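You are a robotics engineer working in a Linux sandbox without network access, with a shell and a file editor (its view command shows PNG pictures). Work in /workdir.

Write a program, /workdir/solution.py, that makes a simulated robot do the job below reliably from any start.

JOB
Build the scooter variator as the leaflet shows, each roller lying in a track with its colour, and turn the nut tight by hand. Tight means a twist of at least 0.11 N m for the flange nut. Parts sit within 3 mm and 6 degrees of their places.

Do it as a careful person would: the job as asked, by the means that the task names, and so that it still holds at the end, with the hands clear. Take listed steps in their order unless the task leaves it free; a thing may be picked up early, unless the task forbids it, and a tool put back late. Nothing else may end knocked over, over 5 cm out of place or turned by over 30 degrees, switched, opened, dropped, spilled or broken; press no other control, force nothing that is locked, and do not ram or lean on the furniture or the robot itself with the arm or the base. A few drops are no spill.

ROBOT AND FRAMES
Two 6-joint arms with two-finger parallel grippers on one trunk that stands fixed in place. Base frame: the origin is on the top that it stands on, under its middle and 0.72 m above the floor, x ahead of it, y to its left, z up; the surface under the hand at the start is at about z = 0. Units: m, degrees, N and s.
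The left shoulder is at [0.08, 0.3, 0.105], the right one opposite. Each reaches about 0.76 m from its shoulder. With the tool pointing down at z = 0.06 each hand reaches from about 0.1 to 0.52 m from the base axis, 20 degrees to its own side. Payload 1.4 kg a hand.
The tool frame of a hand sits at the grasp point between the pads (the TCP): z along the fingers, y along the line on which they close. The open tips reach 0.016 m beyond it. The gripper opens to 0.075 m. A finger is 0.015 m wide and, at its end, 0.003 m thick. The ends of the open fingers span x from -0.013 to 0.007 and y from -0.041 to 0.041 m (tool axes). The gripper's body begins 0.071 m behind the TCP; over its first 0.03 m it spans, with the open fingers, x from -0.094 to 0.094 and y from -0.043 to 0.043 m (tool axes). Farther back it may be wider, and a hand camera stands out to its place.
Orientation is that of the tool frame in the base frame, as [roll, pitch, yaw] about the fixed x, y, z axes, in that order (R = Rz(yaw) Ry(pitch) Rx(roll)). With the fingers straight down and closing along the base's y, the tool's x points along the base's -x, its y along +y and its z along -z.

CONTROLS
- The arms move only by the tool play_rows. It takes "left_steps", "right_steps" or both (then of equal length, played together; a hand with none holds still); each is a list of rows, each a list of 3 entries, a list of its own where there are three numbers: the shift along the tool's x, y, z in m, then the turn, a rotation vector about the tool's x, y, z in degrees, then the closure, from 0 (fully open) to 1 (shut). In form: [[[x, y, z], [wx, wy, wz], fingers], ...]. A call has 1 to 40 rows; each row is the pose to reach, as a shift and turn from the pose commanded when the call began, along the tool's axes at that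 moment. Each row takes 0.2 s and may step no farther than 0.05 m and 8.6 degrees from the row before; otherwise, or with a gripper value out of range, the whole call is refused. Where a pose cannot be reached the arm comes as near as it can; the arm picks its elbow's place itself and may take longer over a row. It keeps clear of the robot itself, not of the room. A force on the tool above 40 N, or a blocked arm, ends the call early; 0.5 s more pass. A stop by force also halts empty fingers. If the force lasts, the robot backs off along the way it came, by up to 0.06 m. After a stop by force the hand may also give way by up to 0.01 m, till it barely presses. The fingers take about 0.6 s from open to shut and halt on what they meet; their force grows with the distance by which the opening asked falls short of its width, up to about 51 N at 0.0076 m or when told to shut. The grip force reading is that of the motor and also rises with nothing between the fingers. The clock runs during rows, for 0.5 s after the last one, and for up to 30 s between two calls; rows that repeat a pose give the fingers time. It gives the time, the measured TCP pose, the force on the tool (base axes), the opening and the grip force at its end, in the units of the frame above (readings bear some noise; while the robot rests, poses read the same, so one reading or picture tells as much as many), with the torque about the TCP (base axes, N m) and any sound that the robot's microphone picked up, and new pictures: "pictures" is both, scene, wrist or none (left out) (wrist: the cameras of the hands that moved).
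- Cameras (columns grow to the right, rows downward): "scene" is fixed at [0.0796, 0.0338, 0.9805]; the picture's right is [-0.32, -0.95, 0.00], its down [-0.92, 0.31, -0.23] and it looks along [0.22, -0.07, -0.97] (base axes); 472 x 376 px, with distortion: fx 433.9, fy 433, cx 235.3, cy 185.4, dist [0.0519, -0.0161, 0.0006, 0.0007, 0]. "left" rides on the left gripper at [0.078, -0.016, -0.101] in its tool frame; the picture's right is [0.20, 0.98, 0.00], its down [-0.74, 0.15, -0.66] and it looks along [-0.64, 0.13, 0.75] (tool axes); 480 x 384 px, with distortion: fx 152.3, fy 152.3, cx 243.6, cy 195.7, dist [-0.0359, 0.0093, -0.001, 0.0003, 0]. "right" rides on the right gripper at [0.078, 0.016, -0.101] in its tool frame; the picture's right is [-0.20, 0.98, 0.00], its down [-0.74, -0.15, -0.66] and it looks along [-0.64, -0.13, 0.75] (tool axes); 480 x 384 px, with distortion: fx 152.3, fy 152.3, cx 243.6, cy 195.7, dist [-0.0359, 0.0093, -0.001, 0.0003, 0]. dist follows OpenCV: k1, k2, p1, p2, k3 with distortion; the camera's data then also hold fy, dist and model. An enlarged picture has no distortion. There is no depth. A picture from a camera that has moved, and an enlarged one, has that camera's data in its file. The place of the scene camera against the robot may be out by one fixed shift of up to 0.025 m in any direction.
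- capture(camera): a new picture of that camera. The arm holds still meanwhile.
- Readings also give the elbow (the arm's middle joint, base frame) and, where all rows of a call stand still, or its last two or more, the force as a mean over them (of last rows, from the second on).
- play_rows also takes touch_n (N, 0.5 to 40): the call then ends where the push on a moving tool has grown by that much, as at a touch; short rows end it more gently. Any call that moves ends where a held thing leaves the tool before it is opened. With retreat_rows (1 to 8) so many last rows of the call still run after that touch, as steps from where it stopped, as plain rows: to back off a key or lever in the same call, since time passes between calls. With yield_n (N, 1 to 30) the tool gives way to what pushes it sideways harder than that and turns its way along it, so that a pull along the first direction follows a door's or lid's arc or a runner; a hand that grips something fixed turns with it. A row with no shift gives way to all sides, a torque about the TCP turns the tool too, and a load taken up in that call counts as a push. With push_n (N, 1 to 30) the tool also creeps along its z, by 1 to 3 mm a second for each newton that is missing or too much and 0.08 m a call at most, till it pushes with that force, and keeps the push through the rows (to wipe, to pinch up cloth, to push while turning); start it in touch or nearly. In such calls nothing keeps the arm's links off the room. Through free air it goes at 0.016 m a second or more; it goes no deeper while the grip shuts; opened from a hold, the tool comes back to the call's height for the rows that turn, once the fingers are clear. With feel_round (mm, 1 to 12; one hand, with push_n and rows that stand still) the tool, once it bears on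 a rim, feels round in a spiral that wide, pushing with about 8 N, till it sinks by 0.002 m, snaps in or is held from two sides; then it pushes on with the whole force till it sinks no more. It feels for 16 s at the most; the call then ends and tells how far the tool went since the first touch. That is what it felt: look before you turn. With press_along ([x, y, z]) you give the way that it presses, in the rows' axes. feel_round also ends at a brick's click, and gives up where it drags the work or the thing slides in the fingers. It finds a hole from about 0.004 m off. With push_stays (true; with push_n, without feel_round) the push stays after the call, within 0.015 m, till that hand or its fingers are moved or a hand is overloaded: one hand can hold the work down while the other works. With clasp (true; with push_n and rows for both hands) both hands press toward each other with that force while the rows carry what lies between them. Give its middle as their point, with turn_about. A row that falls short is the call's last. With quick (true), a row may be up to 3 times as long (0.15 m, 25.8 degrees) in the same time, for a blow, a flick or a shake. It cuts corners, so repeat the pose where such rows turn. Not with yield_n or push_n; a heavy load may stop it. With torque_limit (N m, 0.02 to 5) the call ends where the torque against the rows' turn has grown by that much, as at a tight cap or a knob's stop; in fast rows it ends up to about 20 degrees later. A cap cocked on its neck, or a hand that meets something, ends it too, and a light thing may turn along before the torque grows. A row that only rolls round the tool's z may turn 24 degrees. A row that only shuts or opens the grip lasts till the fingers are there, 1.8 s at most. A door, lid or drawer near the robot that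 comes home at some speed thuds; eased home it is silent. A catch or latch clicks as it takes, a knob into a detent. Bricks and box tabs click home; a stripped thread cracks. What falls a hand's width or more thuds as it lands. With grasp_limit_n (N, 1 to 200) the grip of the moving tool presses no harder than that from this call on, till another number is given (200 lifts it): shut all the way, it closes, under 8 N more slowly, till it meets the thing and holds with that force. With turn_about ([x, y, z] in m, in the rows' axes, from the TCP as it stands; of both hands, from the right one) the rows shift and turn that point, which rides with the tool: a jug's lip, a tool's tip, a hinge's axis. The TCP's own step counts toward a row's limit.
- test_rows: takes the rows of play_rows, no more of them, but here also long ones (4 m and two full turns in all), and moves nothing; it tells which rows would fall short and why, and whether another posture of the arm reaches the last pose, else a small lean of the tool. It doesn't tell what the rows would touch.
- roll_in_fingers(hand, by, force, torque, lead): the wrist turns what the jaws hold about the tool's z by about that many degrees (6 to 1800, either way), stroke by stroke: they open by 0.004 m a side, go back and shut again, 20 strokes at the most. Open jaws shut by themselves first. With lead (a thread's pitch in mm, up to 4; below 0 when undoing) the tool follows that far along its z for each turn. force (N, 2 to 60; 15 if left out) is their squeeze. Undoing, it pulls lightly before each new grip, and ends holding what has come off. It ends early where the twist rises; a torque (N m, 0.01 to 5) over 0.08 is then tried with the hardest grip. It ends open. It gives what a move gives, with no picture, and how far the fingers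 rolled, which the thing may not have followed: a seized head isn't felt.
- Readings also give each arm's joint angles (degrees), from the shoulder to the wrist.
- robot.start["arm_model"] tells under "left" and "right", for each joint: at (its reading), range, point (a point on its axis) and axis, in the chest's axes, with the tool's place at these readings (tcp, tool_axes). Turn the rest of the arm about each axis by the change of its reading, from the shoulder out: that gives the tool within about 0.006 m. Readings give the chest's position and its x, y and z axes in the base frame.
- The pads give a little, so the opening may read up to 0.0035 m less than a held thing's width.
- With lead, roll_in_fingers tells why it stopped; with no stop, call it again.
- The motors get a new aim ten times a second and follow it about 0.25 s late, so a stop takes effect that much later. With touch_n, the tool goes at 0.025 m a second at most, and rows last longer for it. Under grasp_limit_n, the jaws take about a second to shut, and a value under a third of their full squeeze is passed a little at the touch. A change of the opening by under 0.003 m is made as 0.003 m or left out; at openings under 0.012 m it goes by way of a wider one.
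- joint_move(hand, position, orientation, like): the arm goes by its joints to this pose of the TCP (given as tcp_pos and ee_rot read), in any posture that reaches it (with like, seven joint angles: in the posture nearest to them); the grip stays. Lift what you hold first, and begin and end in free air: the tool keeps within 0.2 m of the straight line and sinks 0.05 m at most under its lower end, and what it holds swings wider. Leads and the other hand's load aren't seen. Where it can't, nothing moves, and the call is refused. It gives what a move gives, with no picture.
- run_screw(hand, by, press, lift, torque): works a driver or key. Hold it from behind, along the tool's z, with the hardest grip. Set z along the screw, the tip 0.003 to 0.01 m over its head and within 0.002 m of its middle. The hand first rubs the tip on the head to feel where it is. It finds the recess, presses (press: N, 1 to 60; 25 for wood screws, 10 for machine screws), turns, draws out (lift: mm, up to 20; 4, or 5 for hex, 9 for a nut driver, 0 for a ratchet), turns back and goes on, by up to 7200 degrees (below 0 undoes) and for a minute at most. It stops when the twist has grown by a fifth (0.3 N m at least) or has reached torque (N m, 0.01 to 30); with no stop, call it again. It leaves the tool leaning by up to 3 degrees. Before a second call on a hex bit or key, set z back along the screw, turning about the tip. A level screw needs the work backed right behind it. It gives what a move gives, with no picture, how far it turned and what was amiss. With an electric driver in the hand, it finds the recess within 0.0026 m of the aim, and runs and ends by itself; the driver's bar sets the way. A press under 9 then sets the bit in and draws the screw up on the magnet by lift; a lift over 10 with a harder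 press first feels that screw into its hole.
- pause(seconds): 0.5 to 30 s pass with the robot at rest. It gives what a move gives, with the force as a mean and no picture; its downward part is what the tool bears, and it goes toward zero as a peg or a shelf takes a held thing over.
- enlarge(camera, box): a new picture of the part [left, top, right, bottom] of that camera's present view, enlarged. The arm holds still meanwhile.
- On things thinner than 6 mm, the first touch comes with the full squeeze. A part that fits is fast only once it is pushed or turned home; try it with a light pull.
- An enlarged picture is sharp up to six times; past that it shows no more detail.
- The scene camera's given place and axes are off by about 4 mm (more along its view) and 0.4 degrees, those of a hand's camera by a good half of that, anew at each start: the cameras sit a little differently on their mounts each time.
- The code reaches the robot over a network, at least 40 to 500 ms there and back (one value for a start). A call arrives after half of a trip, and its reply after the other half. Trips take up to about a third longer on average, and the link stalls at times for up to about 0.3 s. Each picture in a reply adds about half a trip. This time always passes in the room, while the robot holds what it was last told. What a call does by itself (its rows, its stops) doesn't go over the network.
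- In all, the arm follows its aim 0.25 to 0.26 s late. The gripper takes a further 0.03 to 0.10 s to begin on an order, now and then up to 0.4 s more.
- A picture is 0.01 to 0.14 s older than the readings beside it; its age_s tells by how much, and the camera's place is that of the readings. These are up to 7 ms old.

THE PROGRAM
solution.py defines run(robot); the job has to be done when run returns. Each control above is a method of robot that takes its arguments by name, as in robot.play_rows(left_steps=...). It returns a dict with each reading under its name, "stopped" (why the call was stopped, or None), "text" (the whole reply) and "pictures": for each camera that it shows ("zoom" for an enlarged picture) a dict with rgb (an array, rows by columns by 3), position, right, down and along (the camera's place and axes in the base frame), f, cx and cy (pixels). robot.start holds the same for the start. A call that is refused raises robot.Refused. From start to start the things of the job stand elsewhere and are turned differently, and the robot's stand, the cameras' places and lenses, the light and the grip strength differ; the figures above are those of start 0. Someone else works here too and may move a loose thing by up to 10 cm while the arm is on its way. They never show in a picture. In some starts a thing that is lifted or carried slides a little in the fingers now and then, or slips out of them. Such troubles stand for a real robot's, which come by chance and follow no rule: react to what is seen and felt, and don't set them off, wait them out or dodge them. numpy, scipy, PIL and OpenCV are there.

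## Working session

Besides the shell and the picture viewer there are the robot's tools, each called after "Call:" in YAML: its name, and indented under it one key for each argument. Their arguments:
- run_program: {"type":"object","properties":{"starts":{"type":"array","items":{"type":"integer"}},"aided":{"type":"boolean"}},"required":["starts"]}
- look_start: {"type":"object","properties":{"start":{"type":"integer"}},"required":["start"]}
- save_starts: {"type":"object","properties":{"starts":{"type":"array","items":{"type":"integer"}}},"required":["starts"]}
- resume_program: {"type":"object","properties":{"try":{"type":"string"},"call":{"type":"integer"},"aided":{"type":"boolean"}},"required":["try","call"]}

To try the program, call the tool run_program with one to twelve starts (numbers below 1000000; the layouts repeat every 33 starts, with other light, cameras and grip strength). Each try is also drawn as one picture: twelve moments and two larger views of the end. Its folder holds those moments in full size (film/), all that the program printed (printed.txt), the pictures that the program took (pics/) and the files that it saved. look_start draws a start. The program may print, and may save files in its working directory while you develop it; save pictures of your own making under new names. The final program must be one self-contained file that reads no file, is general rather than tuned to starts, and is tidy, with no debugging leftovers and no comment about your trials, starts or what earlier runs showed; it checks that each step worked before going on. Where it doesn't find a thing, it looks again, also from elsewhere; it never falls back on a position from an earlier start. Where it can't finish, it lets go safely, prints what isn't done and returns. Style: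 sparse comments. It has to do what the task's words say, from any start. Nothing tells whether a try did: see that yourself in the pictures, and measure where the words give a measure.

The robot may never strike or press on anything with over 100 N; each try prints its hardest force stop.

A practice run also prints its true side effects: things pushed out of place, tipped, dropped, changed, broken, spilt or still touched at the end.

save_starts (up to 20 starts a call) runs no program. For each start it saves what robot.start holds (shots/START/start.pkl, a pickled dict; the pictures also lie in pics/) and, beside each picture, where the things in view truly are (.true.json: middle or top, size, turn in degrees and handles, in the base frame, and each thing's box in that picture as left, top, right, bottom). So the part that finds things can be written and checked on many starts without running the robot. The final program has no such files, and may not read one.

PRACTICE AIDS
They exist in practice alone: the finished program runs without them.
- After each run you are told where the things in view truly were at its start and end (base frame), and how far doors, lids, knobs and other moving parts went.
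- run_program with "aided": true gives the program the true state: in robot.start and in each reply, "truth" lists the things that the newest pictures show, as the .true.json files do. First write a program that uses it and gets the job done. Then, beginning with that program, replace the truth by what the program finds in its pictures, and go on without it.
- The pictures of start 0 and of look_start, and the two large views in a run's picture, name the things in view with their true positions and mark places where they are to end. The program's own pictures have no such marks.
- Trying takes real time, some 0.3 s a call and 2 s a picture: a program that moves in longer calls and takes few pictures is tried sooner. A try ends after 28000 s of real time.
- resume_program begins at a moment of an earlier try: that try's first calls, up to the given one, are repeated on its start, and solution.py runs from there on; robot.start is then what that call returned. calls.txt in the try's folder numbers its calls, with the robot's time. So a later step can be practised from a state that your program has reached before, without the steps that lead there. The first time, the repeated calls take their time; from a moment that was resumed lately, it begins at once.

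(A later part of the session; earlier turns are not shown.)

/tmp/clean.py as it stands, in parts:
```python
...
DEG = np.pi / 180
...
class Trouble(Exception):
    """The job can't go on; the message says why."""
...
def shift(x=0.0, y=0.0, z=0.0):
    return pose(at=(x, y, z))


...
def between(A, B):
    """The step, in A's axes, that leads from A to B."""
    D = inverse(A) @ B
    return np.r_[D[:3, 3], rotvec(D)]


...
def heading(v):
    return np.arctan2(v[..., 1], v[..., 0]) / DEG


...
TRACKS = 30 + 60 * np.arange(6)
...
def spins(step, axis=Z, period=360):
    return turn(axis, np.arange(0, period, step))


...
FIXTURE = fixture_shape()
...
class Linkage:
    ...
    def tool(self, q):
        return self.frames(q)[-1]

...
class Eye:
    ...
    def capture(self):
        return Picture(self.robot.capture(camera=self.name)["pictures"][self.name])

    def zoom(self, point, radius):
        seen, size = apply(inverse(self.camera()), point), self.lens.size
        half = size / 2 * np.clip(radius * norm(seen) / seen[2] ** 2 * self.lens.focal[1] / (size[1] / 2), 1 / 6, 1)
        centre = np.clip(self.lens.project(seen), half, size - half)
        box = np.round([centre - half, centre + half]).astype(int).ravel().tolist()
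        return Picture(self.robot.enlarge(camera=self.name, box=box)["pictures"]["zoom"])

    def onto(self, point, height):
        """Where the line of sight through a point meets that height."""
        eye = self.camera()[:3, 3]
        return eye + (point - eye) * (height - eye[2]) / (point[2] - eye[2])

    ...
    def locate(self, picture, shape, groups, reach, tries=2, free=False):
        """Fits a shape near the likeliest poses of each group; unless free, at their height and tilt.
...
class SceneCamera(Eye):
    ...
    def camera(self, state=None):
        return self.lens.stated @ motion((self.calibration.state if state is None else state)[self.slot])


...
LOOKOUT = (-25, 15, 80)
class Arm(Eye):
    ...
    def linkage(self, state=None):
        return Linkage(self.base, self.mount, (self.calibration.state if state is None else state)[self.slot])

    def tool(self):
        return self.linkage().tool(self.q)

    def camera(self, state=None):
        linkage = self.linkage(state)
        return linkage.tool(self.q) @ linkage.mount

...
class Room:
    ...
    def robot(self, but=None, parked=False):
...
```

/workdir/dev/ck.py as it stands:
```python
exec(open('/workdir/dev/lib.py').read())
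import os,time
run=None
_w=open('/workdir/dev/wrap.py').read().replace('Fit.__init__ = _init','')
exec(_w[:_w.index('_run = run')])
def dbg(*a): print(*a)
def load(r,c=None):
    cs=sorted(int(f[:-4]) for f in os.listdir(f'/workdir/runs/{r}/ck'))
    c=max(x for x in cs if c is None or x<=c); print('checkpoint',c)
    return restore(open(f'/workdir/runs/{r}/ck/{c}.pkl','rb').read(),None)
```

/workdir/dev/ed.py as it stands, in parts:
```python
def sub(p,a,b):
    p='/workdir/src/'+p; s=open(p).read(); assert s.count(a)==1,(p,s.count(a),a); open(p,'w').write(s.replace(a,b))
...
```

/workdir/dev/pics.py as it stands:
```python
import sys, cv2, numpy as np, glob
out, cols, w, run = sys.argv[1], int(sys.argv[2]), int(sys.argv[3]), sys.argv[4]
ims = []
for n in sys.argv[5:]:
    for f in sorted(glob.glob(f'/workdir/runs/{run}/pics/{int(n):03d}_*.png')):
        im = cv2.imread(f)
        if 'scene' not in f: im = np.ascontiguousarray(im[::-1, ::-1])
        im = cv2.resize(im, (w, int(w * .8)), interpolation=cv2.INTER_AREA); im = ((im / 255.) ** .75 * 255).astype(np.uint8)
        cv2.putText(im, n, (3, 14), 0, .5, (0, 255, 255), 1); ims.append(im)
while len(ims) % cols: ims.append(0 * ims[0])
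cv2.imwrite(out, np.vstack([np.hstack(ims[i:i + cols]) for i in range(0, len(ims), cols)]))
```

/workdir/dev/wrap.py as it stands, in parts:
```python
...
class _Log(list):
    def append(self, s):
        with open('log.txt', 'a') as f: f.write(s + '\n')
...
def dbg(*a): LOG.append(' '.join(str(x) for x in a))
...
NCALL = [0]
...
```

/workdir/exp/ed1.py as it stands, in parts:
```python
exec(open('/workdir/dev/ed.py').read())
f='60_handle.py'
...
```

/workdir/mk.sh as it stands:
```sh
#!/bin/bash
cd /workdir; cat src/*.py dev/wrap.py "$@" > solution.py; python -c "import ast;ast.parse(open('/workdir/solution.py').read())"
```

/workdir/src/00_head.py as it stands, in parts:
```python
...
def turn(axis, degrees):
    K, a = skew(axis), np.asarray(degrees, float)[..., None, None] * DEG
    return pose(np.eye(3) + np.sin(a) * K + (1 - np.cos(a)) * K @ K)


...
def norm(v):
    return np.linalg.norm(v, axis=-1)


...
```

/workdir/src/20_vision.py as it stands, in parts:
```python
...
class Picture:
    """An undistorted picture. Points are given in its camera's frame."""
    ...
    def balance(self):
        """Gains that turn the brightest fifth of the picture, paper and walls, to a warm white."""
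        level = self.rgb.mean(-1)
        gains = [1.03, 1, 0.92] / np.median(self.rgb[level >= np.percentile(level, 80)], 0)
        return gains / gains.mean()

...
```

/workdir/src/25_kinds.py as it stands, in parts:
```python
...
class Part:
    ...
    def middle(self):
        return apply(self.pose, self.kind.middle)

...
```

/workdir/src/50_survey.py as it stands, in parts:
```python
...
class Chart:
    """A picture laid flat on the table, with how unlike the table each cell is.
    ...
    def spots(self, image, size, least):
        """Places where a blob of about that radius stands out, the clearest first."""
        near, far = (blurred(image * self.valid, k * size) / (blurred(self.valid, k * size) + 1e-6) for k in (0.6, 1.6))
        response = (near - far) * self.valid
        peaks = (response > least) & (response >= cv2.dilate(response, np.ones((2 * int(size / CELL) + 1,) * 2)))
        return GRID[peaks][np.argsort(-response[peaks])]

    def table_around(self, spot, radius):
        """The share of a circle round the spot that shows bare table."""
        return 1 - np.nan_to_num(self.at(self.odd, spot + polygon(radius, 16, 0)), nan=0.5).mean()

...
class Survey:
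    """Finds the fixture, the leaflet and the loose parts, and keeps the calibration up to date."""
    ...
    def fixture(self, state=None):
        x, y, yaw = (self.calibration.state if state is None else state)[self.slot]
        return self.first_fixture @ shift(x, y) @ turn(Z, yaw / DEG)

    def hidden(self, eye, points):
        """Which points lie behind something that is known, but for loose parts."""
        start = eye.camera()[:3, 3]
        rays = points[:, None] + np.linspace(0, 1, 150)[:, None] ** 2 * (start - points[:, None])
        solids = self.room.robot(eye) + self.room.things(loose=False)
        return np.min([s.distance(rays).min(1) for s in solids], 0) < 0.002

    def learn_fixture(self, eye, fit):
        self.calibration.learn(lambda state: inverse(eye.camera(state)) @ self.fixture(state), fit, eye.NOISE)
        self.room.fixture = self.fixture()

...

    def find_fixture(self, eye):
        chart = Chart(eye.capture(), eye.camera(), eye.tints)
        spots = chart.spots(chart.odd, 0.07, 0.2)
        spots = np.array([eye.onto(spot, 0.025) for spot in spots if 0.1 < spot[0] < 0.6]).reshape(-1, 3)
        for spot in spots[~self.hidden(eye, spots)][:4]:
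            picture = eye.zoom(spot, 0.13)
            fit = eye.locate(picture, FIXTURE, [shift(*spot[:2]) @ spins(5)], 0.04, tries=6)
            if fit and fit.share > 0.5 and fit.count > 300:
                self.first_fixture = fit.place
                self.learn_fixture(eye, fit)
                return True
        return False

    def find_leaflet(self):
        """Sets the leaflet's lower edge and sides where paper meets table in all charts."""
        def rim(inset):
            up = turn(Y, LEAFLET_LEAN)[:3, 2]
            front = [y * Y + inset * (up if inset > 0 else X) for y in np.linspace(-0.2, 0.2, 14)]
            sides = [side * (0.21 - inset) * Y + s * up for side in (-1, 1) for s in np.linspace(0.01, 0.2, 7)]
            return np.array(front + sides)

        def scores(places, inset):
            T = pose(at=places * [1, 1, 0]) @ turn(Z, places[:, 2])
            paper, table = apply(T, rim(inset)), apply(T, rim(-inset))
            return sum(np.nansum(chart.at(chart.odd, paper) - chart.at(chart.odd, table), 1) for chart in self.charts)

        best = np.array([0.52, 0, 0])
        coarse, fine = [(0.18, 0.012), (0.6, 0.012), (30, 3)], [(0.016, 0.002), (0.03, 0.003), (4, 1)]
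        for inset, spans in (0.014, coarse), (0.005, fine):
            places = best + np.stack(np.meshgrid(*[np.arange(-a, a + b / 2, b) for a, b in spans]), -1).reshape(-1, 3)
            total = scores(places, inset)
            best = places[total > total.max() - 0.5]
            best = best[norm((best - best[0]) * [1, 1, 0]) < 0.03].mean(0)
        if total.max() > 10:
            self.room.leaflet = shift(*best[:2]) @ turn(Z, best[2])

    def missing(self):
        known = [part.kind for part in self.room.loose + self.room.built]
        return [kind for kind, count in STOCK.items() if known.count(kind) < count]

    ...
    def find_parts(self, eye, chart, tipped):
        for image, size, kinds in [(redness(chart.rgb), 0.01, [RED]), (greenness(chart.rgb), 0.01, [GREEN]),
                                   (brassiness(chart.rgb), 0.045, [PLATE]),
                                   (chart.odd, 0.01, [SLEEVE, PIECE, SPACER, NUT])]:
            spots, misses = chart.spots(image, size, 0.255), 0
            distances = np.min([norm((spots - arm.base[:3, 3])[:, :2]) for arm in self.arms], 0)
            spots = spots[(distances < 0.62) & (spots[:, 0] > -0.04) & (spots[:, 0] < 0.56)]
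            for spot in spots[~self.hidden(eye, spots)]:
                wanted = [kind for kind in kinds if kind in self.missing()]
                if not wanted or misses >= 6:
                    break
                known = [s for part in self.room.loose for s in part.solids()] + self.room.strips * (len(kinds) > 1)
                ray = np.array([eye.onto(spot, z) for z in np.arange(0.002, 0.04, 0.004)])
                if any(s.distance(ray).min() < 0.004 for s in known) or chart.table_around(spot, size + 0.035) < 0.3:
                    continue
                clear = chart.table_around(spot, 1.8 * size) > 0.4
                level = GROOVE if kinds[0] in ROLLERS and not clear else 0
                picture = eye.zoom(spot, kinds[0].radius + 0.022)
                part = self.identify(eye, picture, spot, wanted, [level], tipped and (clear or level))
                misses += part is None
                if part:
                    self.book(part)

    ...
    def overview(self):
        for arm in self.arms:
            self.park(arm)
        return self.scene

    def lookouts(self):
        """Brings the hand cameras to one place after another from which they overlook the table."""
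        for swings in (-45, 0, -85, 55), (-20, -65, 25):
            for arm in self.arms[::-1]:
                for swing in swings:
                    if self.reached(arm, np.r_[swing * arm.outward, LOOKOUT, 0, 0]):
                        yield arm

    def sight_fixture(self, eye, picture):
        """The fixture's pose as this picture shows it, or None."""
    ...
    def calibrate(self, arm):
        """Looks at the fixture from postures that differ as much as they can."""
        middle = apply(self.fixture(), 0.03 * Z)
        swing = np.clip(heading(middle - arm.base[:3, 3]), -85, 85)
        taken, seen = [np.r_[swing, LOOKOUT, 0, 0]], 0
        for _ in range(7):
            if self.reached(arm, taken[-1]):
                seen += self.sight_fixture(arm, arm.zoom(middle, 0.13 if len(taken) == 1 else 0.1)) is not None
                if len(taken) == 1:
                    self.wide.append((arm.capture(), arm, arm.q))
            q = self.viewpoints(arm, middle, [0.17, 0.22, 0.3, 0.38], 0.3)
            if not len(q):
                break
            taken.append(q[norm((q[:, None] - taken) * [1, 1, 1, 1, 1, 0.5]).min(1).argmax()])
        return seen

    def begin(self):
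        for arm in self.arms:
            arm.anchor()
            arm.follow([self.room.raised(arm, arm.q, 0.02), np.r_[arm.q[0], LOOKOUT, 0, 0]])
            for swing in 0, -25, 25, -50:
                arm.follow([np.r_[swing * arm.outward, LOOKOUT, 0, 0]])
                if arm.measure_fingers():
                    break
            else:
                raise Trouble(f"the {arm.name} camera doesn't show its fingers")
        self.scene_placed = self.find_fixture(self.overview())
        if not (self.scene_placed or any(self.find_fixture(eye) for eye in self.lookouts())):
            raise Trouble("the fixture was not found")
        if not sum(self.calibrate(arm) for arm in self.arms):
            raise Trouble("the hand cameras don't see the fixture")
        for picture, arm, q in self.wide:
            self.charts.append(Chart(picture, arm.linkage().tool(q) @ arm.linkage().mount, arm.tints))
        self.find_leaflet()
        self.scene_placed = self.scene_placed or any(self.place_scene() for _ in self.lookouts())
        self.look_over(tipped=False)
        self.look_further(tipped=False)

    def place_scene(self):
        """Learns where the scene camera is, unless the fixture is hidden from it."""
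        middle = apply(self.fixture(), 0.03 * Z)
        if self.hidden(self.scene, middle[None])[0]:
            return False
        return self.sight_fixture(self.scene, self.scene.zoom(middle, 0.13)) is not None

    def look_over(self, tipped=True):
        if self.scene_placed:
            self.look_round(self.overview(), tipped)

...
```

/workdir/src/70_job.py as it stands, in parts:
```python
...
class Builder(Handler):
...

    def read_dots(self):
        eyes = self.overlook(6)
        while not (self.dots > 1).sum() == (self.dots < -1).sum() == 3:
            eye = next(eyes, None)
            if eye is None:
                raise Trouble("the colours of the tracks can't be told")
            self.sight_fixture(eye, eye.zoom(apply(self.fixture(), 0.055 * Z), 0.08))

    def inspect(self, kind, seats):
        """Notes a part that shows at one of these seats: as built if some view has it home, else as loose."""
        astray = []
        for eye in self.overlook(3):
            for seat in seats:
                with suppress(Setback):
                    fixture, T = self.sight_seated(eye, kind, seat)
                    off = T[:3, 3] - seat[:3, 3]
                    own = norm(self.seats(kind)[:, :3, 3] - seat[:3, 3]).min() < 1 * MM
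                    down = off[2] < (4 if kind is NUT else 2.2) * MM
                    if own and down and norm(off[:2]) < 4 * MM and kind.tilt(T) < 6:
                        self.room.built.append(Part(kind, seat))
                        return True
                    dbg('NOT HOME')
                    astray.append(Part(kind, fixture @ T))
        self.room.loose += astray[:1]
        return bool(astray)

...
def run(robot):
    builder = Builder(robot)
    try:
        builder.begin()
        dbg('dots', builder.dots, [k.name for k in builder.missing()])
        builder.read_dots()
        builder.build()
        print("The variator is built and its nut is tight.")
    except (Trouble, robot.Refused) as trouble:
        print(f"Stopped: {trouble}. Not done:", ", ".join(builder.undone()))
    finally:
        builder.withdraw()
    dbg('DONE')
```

```bash
cd /workdir && ls shots/19 shots/19/pics; f=$(ls shots/19/pics/*scene*.true.json); head -c 900 $f; echo; python - <<'E'
import glob,json,numpy as np
rows=[]
for s in range(33):
    seen={}
    for f in glob.glob(f'/workdir/shots/{s}/**/*.true.json',recursive=True):
        d=json.load(open(f)); d=d if isinstance(d,list) else d.get('things',d)
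        for t in d:
            p=next((v for k,v in t.items() if k.startswith(('middle','top'))),None)
            if p: seen[(t['name'],tuple(np.round(p,2)))]=p
    for (n,_),p in seen.items():
        rows.append((s,n,*p[:2],min(np.hypot(p[0]-.06,p[1]-y) for y in(.3,-.3))))
for r in sorted(rows,key=lambda r:-r[4]):
    if r[4]>0.44 and 'leaflet' not in r[1]: print(r[0],r[1],*np.round(r[2:],3))
E
grep -h "ident.*\[ *6[0-9][0-9]\.\|ident.*\[ *5[5-9][0-9]\." runs/*/log.txt | awk '$0 ~ /./' | sort | uniq | tail -70
```

```text
shots/19:
pics
start.pkl

shots/19/pics:
000_left.json
000_left.png
000_left.true.json
000_right.json
000_right.png
000_right.true.json
000_scene.json
000_scene.png
000_scene.true.json
{"time_s": 0.0, "things": [{"name": "long steel sleeve", "centre": [0.266, -0.075, 0.019], "size": [0.021, 0.021, 0.039], "yaw": -136.0, "tilt": 0, "foot_top_z": [0.0, 0.039], "box": [272, 244, 281, 263]}, {"name": "red roller", "centre": [0.225, 0.292, 0.019], "size": [0.018, 0.018, 0.014], "yaw": 167.0, "tilt": 90, "foot_top_z": [0.01, 0.028], "box": [162, 215, 169, 223]}, {"name": "red roller", "centre": [0.213, 0.238, 0.019], "size": [0.018, 0.018, 0.014], "yaw": 167.0, "tilt": 90, "foot_top_z": [0.01, 0.028], "box": [170, 222, 178, 229]}, {"name": "green roller", "centre": [0.336, 0.408, 0.019], "size": [0.018, 0.018, 0.014], "yaw": -178.0, "tilt": 90, "foot_top_z": [0.01, 0.028], "box": [167, 197, 174, 204]}, {"name": "green roller", "centre": [0.339, 0.353, 0.019], "size": [0.018, 0.018, 0.014], "yaw": -178.0, "tilt": 90, "foot_top_z": [0.01, 0.028], "box": [179, 202, 186, 208]}, 
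ident left sleeve 0.57 contrast 0.60 tilt 90.0 [660.79 195.32  10.54]
ident left sleeve 0.58 contrast 0.56 tilt 90.0 [665.39 511.77  10.54]
ident left sleeve 0.58 contrast 0.60 tilt 90.0 [663.62 219.86  10.54]
ident left sleeve 0.60 contrast 0.46 tilt 90.0 [ 596.08 -447.7    10.54]
ident left sleeve 0.60 contrast 0.56 tilt 90.0 [674.6  503.21  10.54]
ident left sleeve 0.61 contrast 0.69 tilt 90.0 [643.05 201.88  10.54]
ident left sleeve 0.61 contrast 0.77 tilt 90.0 [636.64 204.31  10.54]
ident left sleeve 0.62 contrast 0.60 tilt 90.0 [663.45 556.07  10.54]
ident left sleeve 0.63 contrast 0.69 tilt 90.0 [644.1  201.95  10.54]
ident left sleeve 0.64 contrast 0.54 tilt 90.0 [691.4  309.41  10.54]
ident left sleeve 0.69 contrast 0.56 tilt 90.0 [646.2  200.19  10.54]
ident left sleeve 0.76 contrast 0.50 tilt 90.0 [683.93 488.46  10.54]
ident left sleeve 0.77 contrast 0.50 tilt 90.0 [687.11 489.74  10.54]
ident left sleeve 0.82 contrast 0.44 tilt 90.0 [684.8  489.77  10.54]
ident left sleeve 1.00 contrast 0.44 tilt 90.0 [658.73 472.23  10.54]
ident left slide piece 0.62 contrast 0.88 tilt 180.0 [677.33 465.06   8.5 ]
ident left spacer 0.62 contrast 0.69 tilt 90.0 [693.73 465.64  12.97]
ident left spacer 0.88 contrast 0.62 tilt 90.0 [694.27 465.93  12.97]
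ident right nut 0.54 contrast 0.29 tilt 180.0 [638.17 451.5    6.  ]
ident right sleeve 0.51 contrast 0.62 tilt 90.0 [690.04 195.44  10.54]
ident right sleeve 0.52 contrast 0.60 tilt 90.0 [688.18 197.86  10.54]
ident right sleeve 0.53 contrast 0.62 tilt 90.0 [674.73 220.8   10.54]
ident right sleeve 0.53 contrast 0.69 tilt 90.0 [670.86 219.24  10.54]
ident right sleeve 0.54 contrast 0.56 tilt 90.0 [685.63 189.83  10.54]
ident right sleeve 0.54 contrast 0.58 tilt 90.0 [668.9  214.93  10.54]
ident right sleeve 0.54 contrast 0.58 tilt 90.0 [681.11 309.52  10.54]
ident right sleeve 0.54 contrast 0.60 tilt 90.0 [669.73 218.77  10.54]
ident right sleeve 0.54 contrast 0.60 tilt 90.0 [670.04 214.73  10.54]
ident right sleeve 0.55 contrast 0.56 tilt 90.0 [667.16 494.91  10.54]
ident right sleeve 0.55 contrast 0.56 tilt 90.0 [668.47 214.46  10.54]
ident right sleeve 0.55 contrast 0.60 tilt 90.0 [686.51 194.66  10.54]
ident right sleeve 0.55 contrast 0.62 tilt 90.0 [687.4  194.15  10.54]
ident right sleeve 0.55 contrast 0.65 tilt 90.0 [686.18 195.97  10.54]
ident right sleeve 0.56 contrast 0.58 tilt 90.0 [664.16 212.19  10.54]
ident right sleeve 0.56 contrast 0.60 tilt 90.0 [686.56 193.85  10.54]
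ident right sleeve 0.57 contrast 0.56 tilt 90.0 [670.32 214.98  10.54]
ident right sleeve 0.57 contrast 0.58 tilt 90.0 [669.39 218.43  10.54]
ident right sleeve 0.57 contrast 0.60 tilt 90.0 [668.01 214.39  10.54]
ident right sleeve 0.57 contrast 0.67 tilt 90.0 [675.47 221.18  10.54]
ident right sleeve 0.58 contrast 0.58 tilt 90.0 [663.37 490.81  10.54]
ident right sleeve 0.58 contrast 0.58 tilt 90.0 [669.86 214.8   10.54]
ident right sleeve 0.58 contrast 0.65 tilt 90.0 [672.12 216.48  10.54]
ident right sleeve 0.58 contrast 0.65 tilt 90.0 [691.24 197.49  10.54]
ident right sleeve 0.59 contrast 0.62 tilt 90.0 [683.21 308.12  10.54]
ident right sleeve 0.59 contrast 0.62 tilt 90.0 [686.37 313.64  10.54]
ident right sleeve 0.59 contrast 0.67 tilt 90.0 [683.53 193.79  10.54]
ident right sleeve 0.59 contrast 0.67 tilt 90.0 [685.42 195.81  10.54]
ident right sleeve 0.60 contrast 0.54 tilt 90.0 [673.03 213.71  10.54]
ident right sleeve 0.60 contrast 0.60 tilt 90.0 [667.95 494.52  10.54]
ident right sleeve 0.61 contrast 0.58 tilt 90.0 [672.49 465.82  10.54]
ident right sleeve 0.62 contrast 0.52 tilt 90.0 [667.75 210.04  10.54]
ident right sleeve 0.62 contrast 0.67 tilt 90.0 [667.74 217.73  10.54]
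ident right sleeve 0.62 contrast 0.69 tilt 90.0 [667.5  216.6   10.54]
ident right sleeve 0.63 contrast 0.54 tilt 90.0 [681.15 503.46  10.54]
ident right sleeve 0.63 contrast 0.67 tilt 90.0 [684.02 194.84  10.54]
ident right sleeve 0.64 contrast 0.71 tilt 90.0 [665.67 216.04  10.54]
ident right sleeve 0.66 contrast 0.58 tilt 90.0 [675.85 502.51  10.54]
ident right sleeve 0.67 contrast 0.58 tilt 90.0 [685.01 314.68  10.54]
ident right sleeve 0.71 contrast 0.52 tilt 90.0 [664.24 494.41  10.54]
ident right sleeve 0.76 contrast 0.58 tilt 90.0 [681.26 311.6   10.54]
ident right slide piece 0.60 contrast 0.40 tilt 90.0 [648.08 441.54   7.  ]
ident right slide piece 0.70 contrast 0.79 tilt 0.0 [575.23 -87.51   8.5 ]
ident right slide piece 0.79 contrast 1.00 tilt 0.0 [578.53 -96.16   8.5 ]
ident right slide piece 0.83 contrast 0.77 tilt 0.0 [663.6  227.55   8.5 ]
ident right spacer 0.54 contrast 0.40 tilt 0.0 [642.88 454.91   4.  ]
ident right spacer 0.56 contrast 0.69 tilt 90.0 [653.6  222.79  12.97]
ident right spacer 0.56 contrast 0.69 tilt 90.0 [660.81 226.67  12.97]
ident scene sleeve 0.54 contrast 0.67 tilt 90.0 [671.9  214.1   10.54]
ident scene sleeve 0.54 contrast 0.71 tilt 90.0 [671.66 214.35  10.54]
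ident scene sleeve 0.56 contrast 0.69 tilt 90.0 [669.54 511.    10.54]
```

```bash
cd /workdir && python - <<'E'
import glob,json,numpy as np
rows=[]
for s in range(33):
    seen={}
    for f in glob.glob(f'/workdir/shots/{s}/**/*.true.json',recursive=True):
        for t in json.load(open(f))['things']:
            p=t['centre']; seen[(t['name'],tuple(np.round(p,2)))]=p,t['size']
    for (n,_),(p,sz) in seen.items():
        rows.append((s,n,*p[:2],min(np.hypot(p[0]-.06,p[1]-y) for y in(.3,-.3)),sz))
for r in sorted(rows,key=lambda r:-r[4]):
    if r[4]>0.44 and 'leaflet' not in r[1]: print(r[0],r[1],*np.round(r[2:5],3),r[5] if 'can' in r[1] else '')
E
python dev/pics.py view/z.png 2 760 069_start580 34 59; ls runs/069_start580/pics | grep -v zoom | grep png | head
```

```text
19 belt spray can 0.675 0.6 0.684 [0.064, 0.064, 0.19]
27 belt spray can 0.675 0.6 0.684 [0.064, 0.064, 0.19]
29 belt spray can 0.625 0.65 0.665 [0.064, 0.064, 0.19]
21 belt spray can 0.675 0.55 0.664 [0.064, 0.064, 0.19]
0 belt spray can 0.675 0.5 0.647 [0.064, 0.064, 0.19]
17 belt spray can 0.675 0.5 0.647 [0.064, 0.064, 0.19]
18 belt spray can 0.675 0.5 0.647 [0.064, 0.064, 0.19]
20 belt spray can 0.675 0.5 0.647 [0.064, 0.064, 0.19]
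25 belt spray can 0.675 0.5 0.647 [0.064, 0.064, 0.19]
11 belt spray can 0.675 0.4 0.623 [0.064, 0.064, 0.19]
23 belt spray can 0.675 0.4 0.623 [0.064, 0.064, 0.19]
28 belt spray can 0.675 0.4 0.623 [0.064, 0.064, 0.19]
10 belt spray can 0.675 0.3 0.615 [0.064, 0.064, 0.19]
15 belt spray can 0.625 0.5 0.599 [0.064, 0.064, 0.19]
19 white slide piece 0.574 -0.096 0.553 
22 belt spray can 0.575 0.5 0.552 [0.064, 0.064, 0.19]
28 long steel sleeve 0.481 -0.023 0.504 
19 white slide piece 0.522 -0.102 0.503 
18 white slide piece 0.489 0.043 0.5 
5 flange nut 0.471 0.017 0.499 
27 white slide piece 0.471 -0.019 0.498 
26 short black spacer 0.451 0.002 0.492 
1 long steel sleeve 0.484 0.056 0.489 
21 short black spacer 0.48 0.053 0.487 
1 white slide piece 0.448 0.013 0.483 
11 green roller 0.434 -0.003 0.478 
20 white slide piece 0.489 -0.095 0.475 
25 short black spacer 0.437 -0.023 0.468 
3 white slide piece 0.435 -0.022 0.467 
0 long steel sleeve 0.471 -0.087 0.463 
23 green roller 0.457 0.062 0.463 
18 short black spacer 0.484 0.116 0.462 
32 notched ramp plate 0.432 0.028 0.461 
19 white slide piece 0.408 0.002 0.458 
31 white slide piece 0.437 -0.04 0.458 
20 green roller 0.48 0.118 0.458 
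9 short black spacer 0.428 0.031 0.456 
17 green roller 0.456 0.079 0.453 
24 white slide piece 0.407 -0.013 0.45 
1 white slide piece 0.48 0.139 0.45 
14 short black spacer 0.498 0.2 0.449 
23 long steel sleeve 0.464 -0.108 0.447 
6 white slide piece 0.412 0.032 0.442 
000_left.png
000_right.png
000_scene.png
023_scene.png
025_right.png
034_left.png
057_right.png
1001_left.png
1005_left.png
1010_left.png
```

```bash
cd /workdir && cat > /tmp/tfar.py <<'E'
exec(open('/workdir/dev/ck.py').read())
from PIL import Image
def data(f):
    d=json.load(open(f)); d['rgb']=np.array(Image.open(f[:-5]+'.png').convert('RGB')); return d
bases=np.array([[.06,.3],[.06,-.3]])
for run in sys.argv[1:]:
    print(run)
    gains={c:Picture(data(f'/workdir/runs/{run}/pics/000_{c}.json')).balance() for c in('left','right','scene')}
    tally={c:np.zeros((60,60)) for c in gains}
    fs=sorted([f for f in glob.glob(f'/workdir/runs/{run}/pics/*.json') if 'zoom' not in f and 'true' not in f and '/000_' not in f],key=lambda f:int(os.path.basename(f).split('_')[0]))[:16]
    for f in fs:
        c=f.split('_')[-1][:-5]; p=Picture(data(f),gains[c]); ch=Chart(p,p.stated,tally[c])
        sp=ch.spots(ch.odd,.01,.255); d=np.min([norm(sp[:,:2]-b) for b in bases],0)
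        for s,dd in zip(sp,d):
            if .5<dd<.62 and s[0]>.5 and ch.table_around(s,.045)>=.3 and ch.table_around(s,.018)>.4 and (abs(s[1]+.1)<.05 if '580' in run else abs(s[1]-.22)<.08 if '596' in run else s[1]>.4):
                print('  ',os.path.basename(f),s[:2],'%.2f'%dd,*['%.2f'%ch.table_around(s,r) for r in(.018,.025,.03,.045)])
E
python /tmp/tfar.py 069_start580 064_start596 031_start22 031_start15
```

```text
069_start580
   023_scene.json [ 0.53 -0.1 ] 0.51 0.78 0.95 1.00 0.62
   023_scene.json [ 0.57 -0.1 ] 0.55 0.73 0.75 0.65 0.57
   025_right.json [ 0.55 -0.13] 0.52 0.48 0.58 0.50 0.50
   034_left.json [ 0.57 -0.09] 0.55 0.43 0.53 0.55 0.43
   057_right.json [ 0.55 -0.14] 0.52 0.84 0.98 0.96 0.80
   057_right.json [ 0.58 -0.09] 0.56 0.46 0.59 0.62 0.62
   104_right.json [ 0.55 -0.14] 0.52 0.55 0.61 0.60 0.50
   121_right.json [ 0.58 -0.12] 0.55 0.78 0.99 0.83 0.49
   121_right.json [ 0.6  -0.08] 0.58 0.44 0.57 0.57 0.60
   128_right.json [ 0.56 -0.15] 0.52 0.53 0.69 0.69 0.56
   128_right.json [ 0.58 -0.1 ] 0.56 0.50 0.60 0.62 0.53
   140_left.json [ 0.56 -0.09] 0.55 0.44 0.53 0.56 0.47
   147_left.json [ 0.54 -0.11] 0.51 0.80 0.94 0.83 0.69
   152_left.json [ 0.55 -0.08] 0.54 0.79 0.67 0.67 0.53
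   161_right.json [ 0.56 -0.13] 0.53 0.79 0.99 0.95 0.75
   161_right.json [ 0.59 -0.09] 0.57 0.46 0.58 0.59 0.59
   169_right.json [ 0.55 -0.14] 0.52 0.81 0.96 0.96 0.80
   169_right.json [ 0.57 -0.1 ] 0.55 0.48 0.59 0.62 0.62
   175_right.json [ 0.54 -0.12] 0.52 0.72 0.99 0.99 0.94
   175_right.json [ 0.6  -0.12] 0.57 0.76 0.95 0.99 0.76
   175_right.json [ 0.62 -0.08] 0.60 0.47 0.57 0.56 0.62
   180_left.json [ 0.52 -0.1 ] 0.50 0.70 0.71 0.68 0.62
064_start596
   028_right.json [0.59 0.16] 0.55 0.43 0.53 0.61 0.69
   036_left.json [0.66 0.18] 0.61 0.40 0.51 0.62 0.75
   057_right.json [0.6  0.17] 0.56 0.45 0.55 0.61 0.69
   057_right.json [0.62 0.16] 0.58 0.42 0.53 0.56 0.75
   121_right.json [0.6  0.17] 0.56 0.42 0.52 0.60 0.69
   121_right.json [0.62 0.15] 0.57 0.40 0.55 0.56 0.75
   129_right.json [0.6  0.16] 0.55 0.41 0.52 0.60 0.74
   147_left.json [0.66 0.18] 0.61 0.43 0.56 0.59 0.72
   171_right.json [0.59 0.17] 0.55 0.46 0.55 0.54 0.55
   224_right.json [0.6  0.14] 0.56 0.41 0.54 0.62 0.70
   224_right.json [0.59 0.16] 0.55 0.41 0.53 0.60 0.69
   232_right.json [0.6  0.17] 0.56 0.41 0.50 0.60 0.69
   232_right.json [0.62 0.15] 0.58 0.42 0.55 0.56 0.75
031_start22
   022_scene.json [0.55 0.44] 0.51 0.41 0.53 0.56 0.69
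031_start15
   022_scene.json [0.52 0.64] 0.57 0.56 0.58 0.62 0.62
   022_scene.json [0.57 0.47] 0.54 0.44 0.55 0.58 0.75
   067_scene.json [0.52 0.64] 0.57 0.56 0.58 0.62 0.62
   067_scene.json [0.56 0.48] 0.53 0.43 0.56 0.56 0.69
   106_left.json [0.61 0.48] 0.58 0.41 0.54 0.59 0.66
   117_scene.json [0.52 0.64] 0.57 0.56 0.58 0.62 0.62
   117_scene.json [0.56 0.48] 0.53 0.43 0.56 0.56 0.69
```

```bash
cd /workdir && cat dev/ed.py && python - <<'E'
exec(open('dev/ed.py').read())
f='src/50_survey.py'
s=open(f).read()
a=s.index('    def find_fixture(self, eye):'); b=s.index('    def find_leaflet')
s=s[:a]+'''    def spot_fixture(self, eye):
        """The fit of the fixture, wherever it stands in this camera's view, or None."""
        chart = Chart(eye.capture(), eye.camera(), eye.tints)
        spots = chart.spots(chart.odd, 0.07, 0.2)
        spots = np.array([eye.onto(spot, 0.025) for spot in spots if 0.1 < spot[0] < 0.6]).reshape(-1, 3)
        for spot in spots[~self.hidden(eye, spots)][:4]:
            picture = eye.zoom(spot, 0.13)
            for least in 0.3, 0.6:
                fit = eye.locate(picture, FIXTURE, [shift(*spot[:2]) @ spins(5)], 0.04, tries=6)
                dbg('spotted', eye.name, *([fit.share, fit.count, fit.place[:2, 3], heading(fit.place[:3, 0])] if fit else []))
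                if not (fit and fit.share > least):
                    break
                spot = fit.place[:3, 3]
            else:
                return fit
        return None

    def find_fixture(self):
        """Two views have to agree, as the fixture looks much alike when it is turned."""
        places = []
        for eye in (eye for eyes in ([self.overview()], self.lookouts()) for eye in eyes):
            if fit := self.spot_fixture(eye):
                steps = [between(fit.place, place) for place in places]
                if any(norm(step[:3]) < 0.08 and norm(step[3:]) < 14 * DEG for step in steps):
                    self.first_fixture = fit.place
                    return self.learn_fixture(eye, fit)
                places.append(fit.place)
        raise Trouble("the fixture was not found")

'''+s[b:]
s=s.replace('(distances < 0.62) & (spots[:, 0] > -0.04) & (spots[:, 0] < 0.56)','(distances < 0.58) & (spots[:, 0] > -0.04)')
a=s.index('        self.scene_placed = self.find_fixture(self.overview())'); b=s.index('        self.look_over(tipped=False)')
s=s[:a]+'''        self.get_bearings()
        for picture, arm, q in self.wide:
            self.charts.append(Chart(picture, arm.linkage().tool(q) @ arm.linkage().mount, arm.tints))
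        self.find_leaflet()
        self.overview()
        self.scene_placed = self.place_scene() or any(self.place_scene() for _ in self.lookouts())
'''+s[b:]
s=s.replace('''    def begin(self):
''','''    def get_bearings(self):
        """Calibrates the arms on the fixture and reads the colours of its tracks; starts anew if they don't add up."""
        state, covariance = self.calibration.state, self.calibration.covariance
        for _ in range(3):
            self.calibration.state, self.calibration.covariance = state, covariance.copy()
            self.dots, self.wide = np.zeros(len(TRACKS)), []
            self.find_fixture()
            for arm in self.arms:
                self.calibrate(arm)
            dbg('bearings', self.dots, self.fixture()[:2, 3], heading(self.fixture()[:3, 0]))
            if (self.dots > 1.5).sum() == (self.dots < -1.5).sum() == 3:
                return
        raise Trouble("the colours of the tracks can't be told")

    def begin(self):
''')
s=s.replace('''        taken, seen = [np.r_[swing, LOOKOUT, 0, 0]], 0
''','''        taken = [np.r_[swing, LOOKOUT, 0, 0]]
''').replace('''                seen += self.sight_fixture(arm, arm.zoom(middle, 0.13 if len(taken) == 1 else 0.1)) is not None
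''','''                self.sight_fixture(arm, arm.zoom(middle, 0.13 if len(taken) == 1 else 0.1))
''').replace('''.min(1).argmax()])
        return seen
''','''.min(1).argmax()])
''')
open(f,'w').write(s)
f='src/70_job.py'
s=open(f).read()
a=s.index('    def read_dots(self):'); b=s.index('    def inspect(')
s=s[:a]+s[b:]
s=s.replace('        builder.read_dots()\n','')
open(f,'w').write(s)
E
sed -n '/def calibrate/,/def look_over/p' src/50_survey.py; cat dev/clean.py; ls exp; cat exp/cast.py
```

```text
def sub(p,a,b):
    p='/workdir/src/'+p; s=open(p).read(); assert s.count(a)==1,(p,s.count(a),a); open(p,'w').write(s.replace(a,b))
def span(p,a,b,new):
    """replace from marker a up to (not including) marker b"""
    p='/workdir/src/'+p; s=open(p).read(); i=s.index(a); j=s.index(b,i) if b else len(s); open(p,'w').write(s[:i]+new+s[j:])
    def calibrate(self, arm):
        """Looks at the fixture from postures that differ as much as they can."""
        middle = apply(self.fixture(), 0.03 * Z)
        swing = np.clip(heading(middle - arm.base[:3, 3]), -85, 85)
        taken = [np.r_[swing, LOOKOUT, 0, 0]]
        for _ in range(7):
            if self.reached(arm, taken[-1]):
                self.sight_fixture(arm, arm.zoom(middle, 0.13 if len(taken) == 1 else 0.1))
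                if len(taken) == 1:
                    self.wide.append((arm.capture(), arm, arm.q))
            q = self.viewpoints(arm, middle, [0.17, 0.22, 0.3, 0.38], 0.3)
            if not len(q):
                break
            taken.append(q[norm((q[:, None] - taken) * [1, 1, 1, 1, 1, 0.5]).min(1).argmax()])

    def get_bearings(self):
        """Calibrates the arms on the fixture and reads the colours of its tracks; starts anew if they don't add up."""
        state, covariance = self.calibration.state, self.calibration.covariance
        for _ in range(3):
            self.calibration.state, self.calibration.covariance = state, covariance.copy()
            self.dots, self.wide = np.zeros(len(TRACKS)), []
            self.find_fixture()
            for arm in self.arms:
                self.calibrate(arm)
            dbg('bearings', self.dots, self.fixture()[:2, 3], heading(self.fixture()[:3, 0]))
            if (self.dots > 1.5).sum() == (self.dots < -1.5).sum() == 3:
                return
        raise Trouble("the colours of the tracks can't be told")

    def begin(self):
        for arm in self.arms:
            arm.anchor()
            arm.follow([self.room.raised(arm, arm.q, 0.02), np.r_[arm.q[0], LOOKOUT, 0, 0]])
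            for swing in 0, -25, 25, -50:
                arm.follow([np.r_[swing * arm.outward, LOOKOUT, 0, 0]])
                if arm.measure_fingers():
                    break
            else:
                raise Trouble(f"the {arm.name} camera doesn't show its fingers")
        self.get_bearings()
        for picture, arm, q in self.wide:
            self.charts.append(Chart(picture, arm.linkage().tool(q) @ arm.linkage().mount, arm.tints))
        self.find_leaflet()
        self.overview()
        self.scene_placed = self.place_scene() or any(self.place_scene() for _ in self.lookouts())
        self.look_over(tipped=False)
        self.look_further(tipped=False)

    def place_scene(self):
        """Learns where the scene camera is, unless the fixture is hidden from it."""
        middle = apply(self.fixture(), 0.03 * Z)
        if self.hidden(self.scene, middle[None])[0]:
            return False
        return self.sight_fixture(self.scene, self.scene.zoom(middle, 0.13)) is not None

    def look_over(self, tipped=True):
"""Builds the final file from src without the development lines, and checks it."""
import ast, glob, re, sys, builtins, symtable
parts = [open(p).read().strip('\n') for p in sorted(glob.glob('/workdir/src/*.py'))]
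text = '\n\n\n'.join(parts) + '\n'
def isdbg(n): return isinstance(n, ast.Expr) and isinstance(n.value, ast.Call) and getattr(n.value.func, 'id', '') in ('dbg', 'checkpoint')
drop = set()
for n in ast.walk(ast.parse(text)):
    if isdbg(n) or isinstance(n, ast.If) and not n.orelse and all(map(isdbg, n.body)):
        drop |= set(range(n.lineno, n.end_lineno + 1))
text = ''.join(l for i, l in enumerate(text.splitlines(True), 1) if i not in drop)
tree = ast.parse(text)
assert not re.search(r'dbg|checkpoint|mmdeg|NCALL|\bopen\(|truth', text)
assert '\n\n\n\n' not in text
for i, l in enumerate(text.splitlines(), 1):
    if len(l) > 120 or l != l.rstrip(): print('style', i, l)
top = symtable.symtable(text, 'x', 'exec')
defined = {s.get_name() for s in top.get_symbols() if s.is_assigned() or s.is_imported() or s.is_namespace()}
used = {n.id for n in ast.walk(tree) if isinstance(n, ast.Name) and isinstance(n.ctx, ast.Load)}
print('unused globals', defined - used - {'run'})
def walk(t):
    for s in t.get_symbols():
        if s.is_global() and s.get_name() not in defined and not hasattr(builtins, s.get_name()): print('undefined', t.get_name(), s.get_name())
    for c in t.get_children(): walk(c)
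walk(top)
attrs = {n.attr for n in ast.walk(tree) if isinstance(n, ast.Attribute) and isinstance(n.ctx, ast.Load)}
for n in ast.walk(tree):
    if isinstance(n, ast.FunctionDef):
        loads = {m.id for m in ast.walk(n) if isinstance(m, ast.Name) and isinstance(m.ctx, ast.Load)}
        stores = {m.id for m in ast.walk(n) if isinstance(m, ast.Name) and isinstance(m.ctx, ast.Store)} | {a.arg for a in n.args.args}
        if stores - loads - {'_', 'self'}: print('unused locals', n.name, stores - loads - {'_', 'self'})
        if n.name not in used | attrs | {'run', '__init__'}: print('unused function', n.name)
print('unused attributes', {n.attr for n in ast.walk(tree) if isinstance(n, ast.Attribute) and isinstance(n.ctx, ast.Store)} - attrs)
open(sys.argv[1] if len(sys.argv) > 1 else '/workdir/solution.py', 'w').write(text)
print(len(text.splitlines()), 'lines')
a1.py
a2.py
a3.py
can.py
cast.py
d1.py
d2.py
drop.py
drop1.py
drop2.py
e1.py
e2.py
e3.py
e4.py
e5.py
e6.py
e7.py
e8.py
ed1.py
feas.py
fixtures.pkl
idn.py
k1.py
lay.py
n1.py
n2.py
nb1.py
ov.py
piece.py
reach.py
rum.py
sc.pkl
sc.py
sc2.py
sc3.py
sc4.py
sc5.py
st.py
tr.py
tr2.py
tr3.py
x_cross.py

# development only: strong artificial colour casts on all three cameras
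_Plain = _Robot
class _Robot(_Plain):
    def __init__(self, robot):
        _Plain.__init__(self, robot)
        rng = np.random.default_rng(int(robot.start['pictures']['scene']['rgb'].sum()))
        casts = [(0.45, 0, -0.3), (-0.35, 0, 0.35), (0.25, 0, 0.25), (-0.25, 0, -0.25)]
        self._g = {c: np.exp(casts[i]) / np.exp(casts[i]).mean() for c, i in zip(('scene', 'left', 'right'), rng.permutation(4))}
        dbg('CASTS', self._g)
        self.start = dict(robot.start); self.start['pictures'] = {c: self._c(p, c) for c, p in robot.start['pictures'].items()}
    def _c(self, p, c): return dict(p, rgb=(p['rgb'] * self._g[c]).clip(0, 255).astype(np.uint8))
    def __getattr__(self, name):
        f = _Plain.__getattr__(self, name)
        def call(**k):
            r = f(**k)
            if 'camera' in k: r['pictures'] = {n: self._c(p, k['camera']) for n, p in r['pictures'].items()}
            return r
        return call
```

```bash
cd /workdir && python - <<'E'
exec(open('dev/ed.py').read())
sub('50_survey.py','if not (fit and fit.share > least):','if not (fit and fit.share > least and fit.count > 500 * least):')
E
cat > exp/begin_only.py <<'E'

# development only: the survey alone; on odd-looking pictures the first round gets a wrong yaw
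_find = Survey.find_fixture
ROUND = [0]
def _wrong(self):
    _find(self); ROUND[0] += 1
    if ROUND[0] == 1 and int(self.scene.robot.start['pictures']['scene']['rgb'].sum()) % 4 == 0:
        dbg('INJECTED'); print('wrong yaw injected'); self.first_fixture = self.first_fixture @ turn(Z, 90)
Survey.find_fixture = _wrong
def _stop(self):
    print('rounds', ROUND[0], 'dots', self.dots, 'fixture', self.fixture()[:2, 3] * 1e3, round(heading(self.fixture()[:3, 0]), 1), 'scene', self.scene_placed, 'missing', [k.name for k in self.missing()], 'calls', NCALL[0])
    print(*[f'{p.kind.name} {(p.middle()[:2] * 1e3).round()}' for p in self.room.loose], sep='; ')
    raise Trouble('survey only')
Builder.build = _stop
E
./mk.sh exp/begin_only.py
```

```text
(no output)
```

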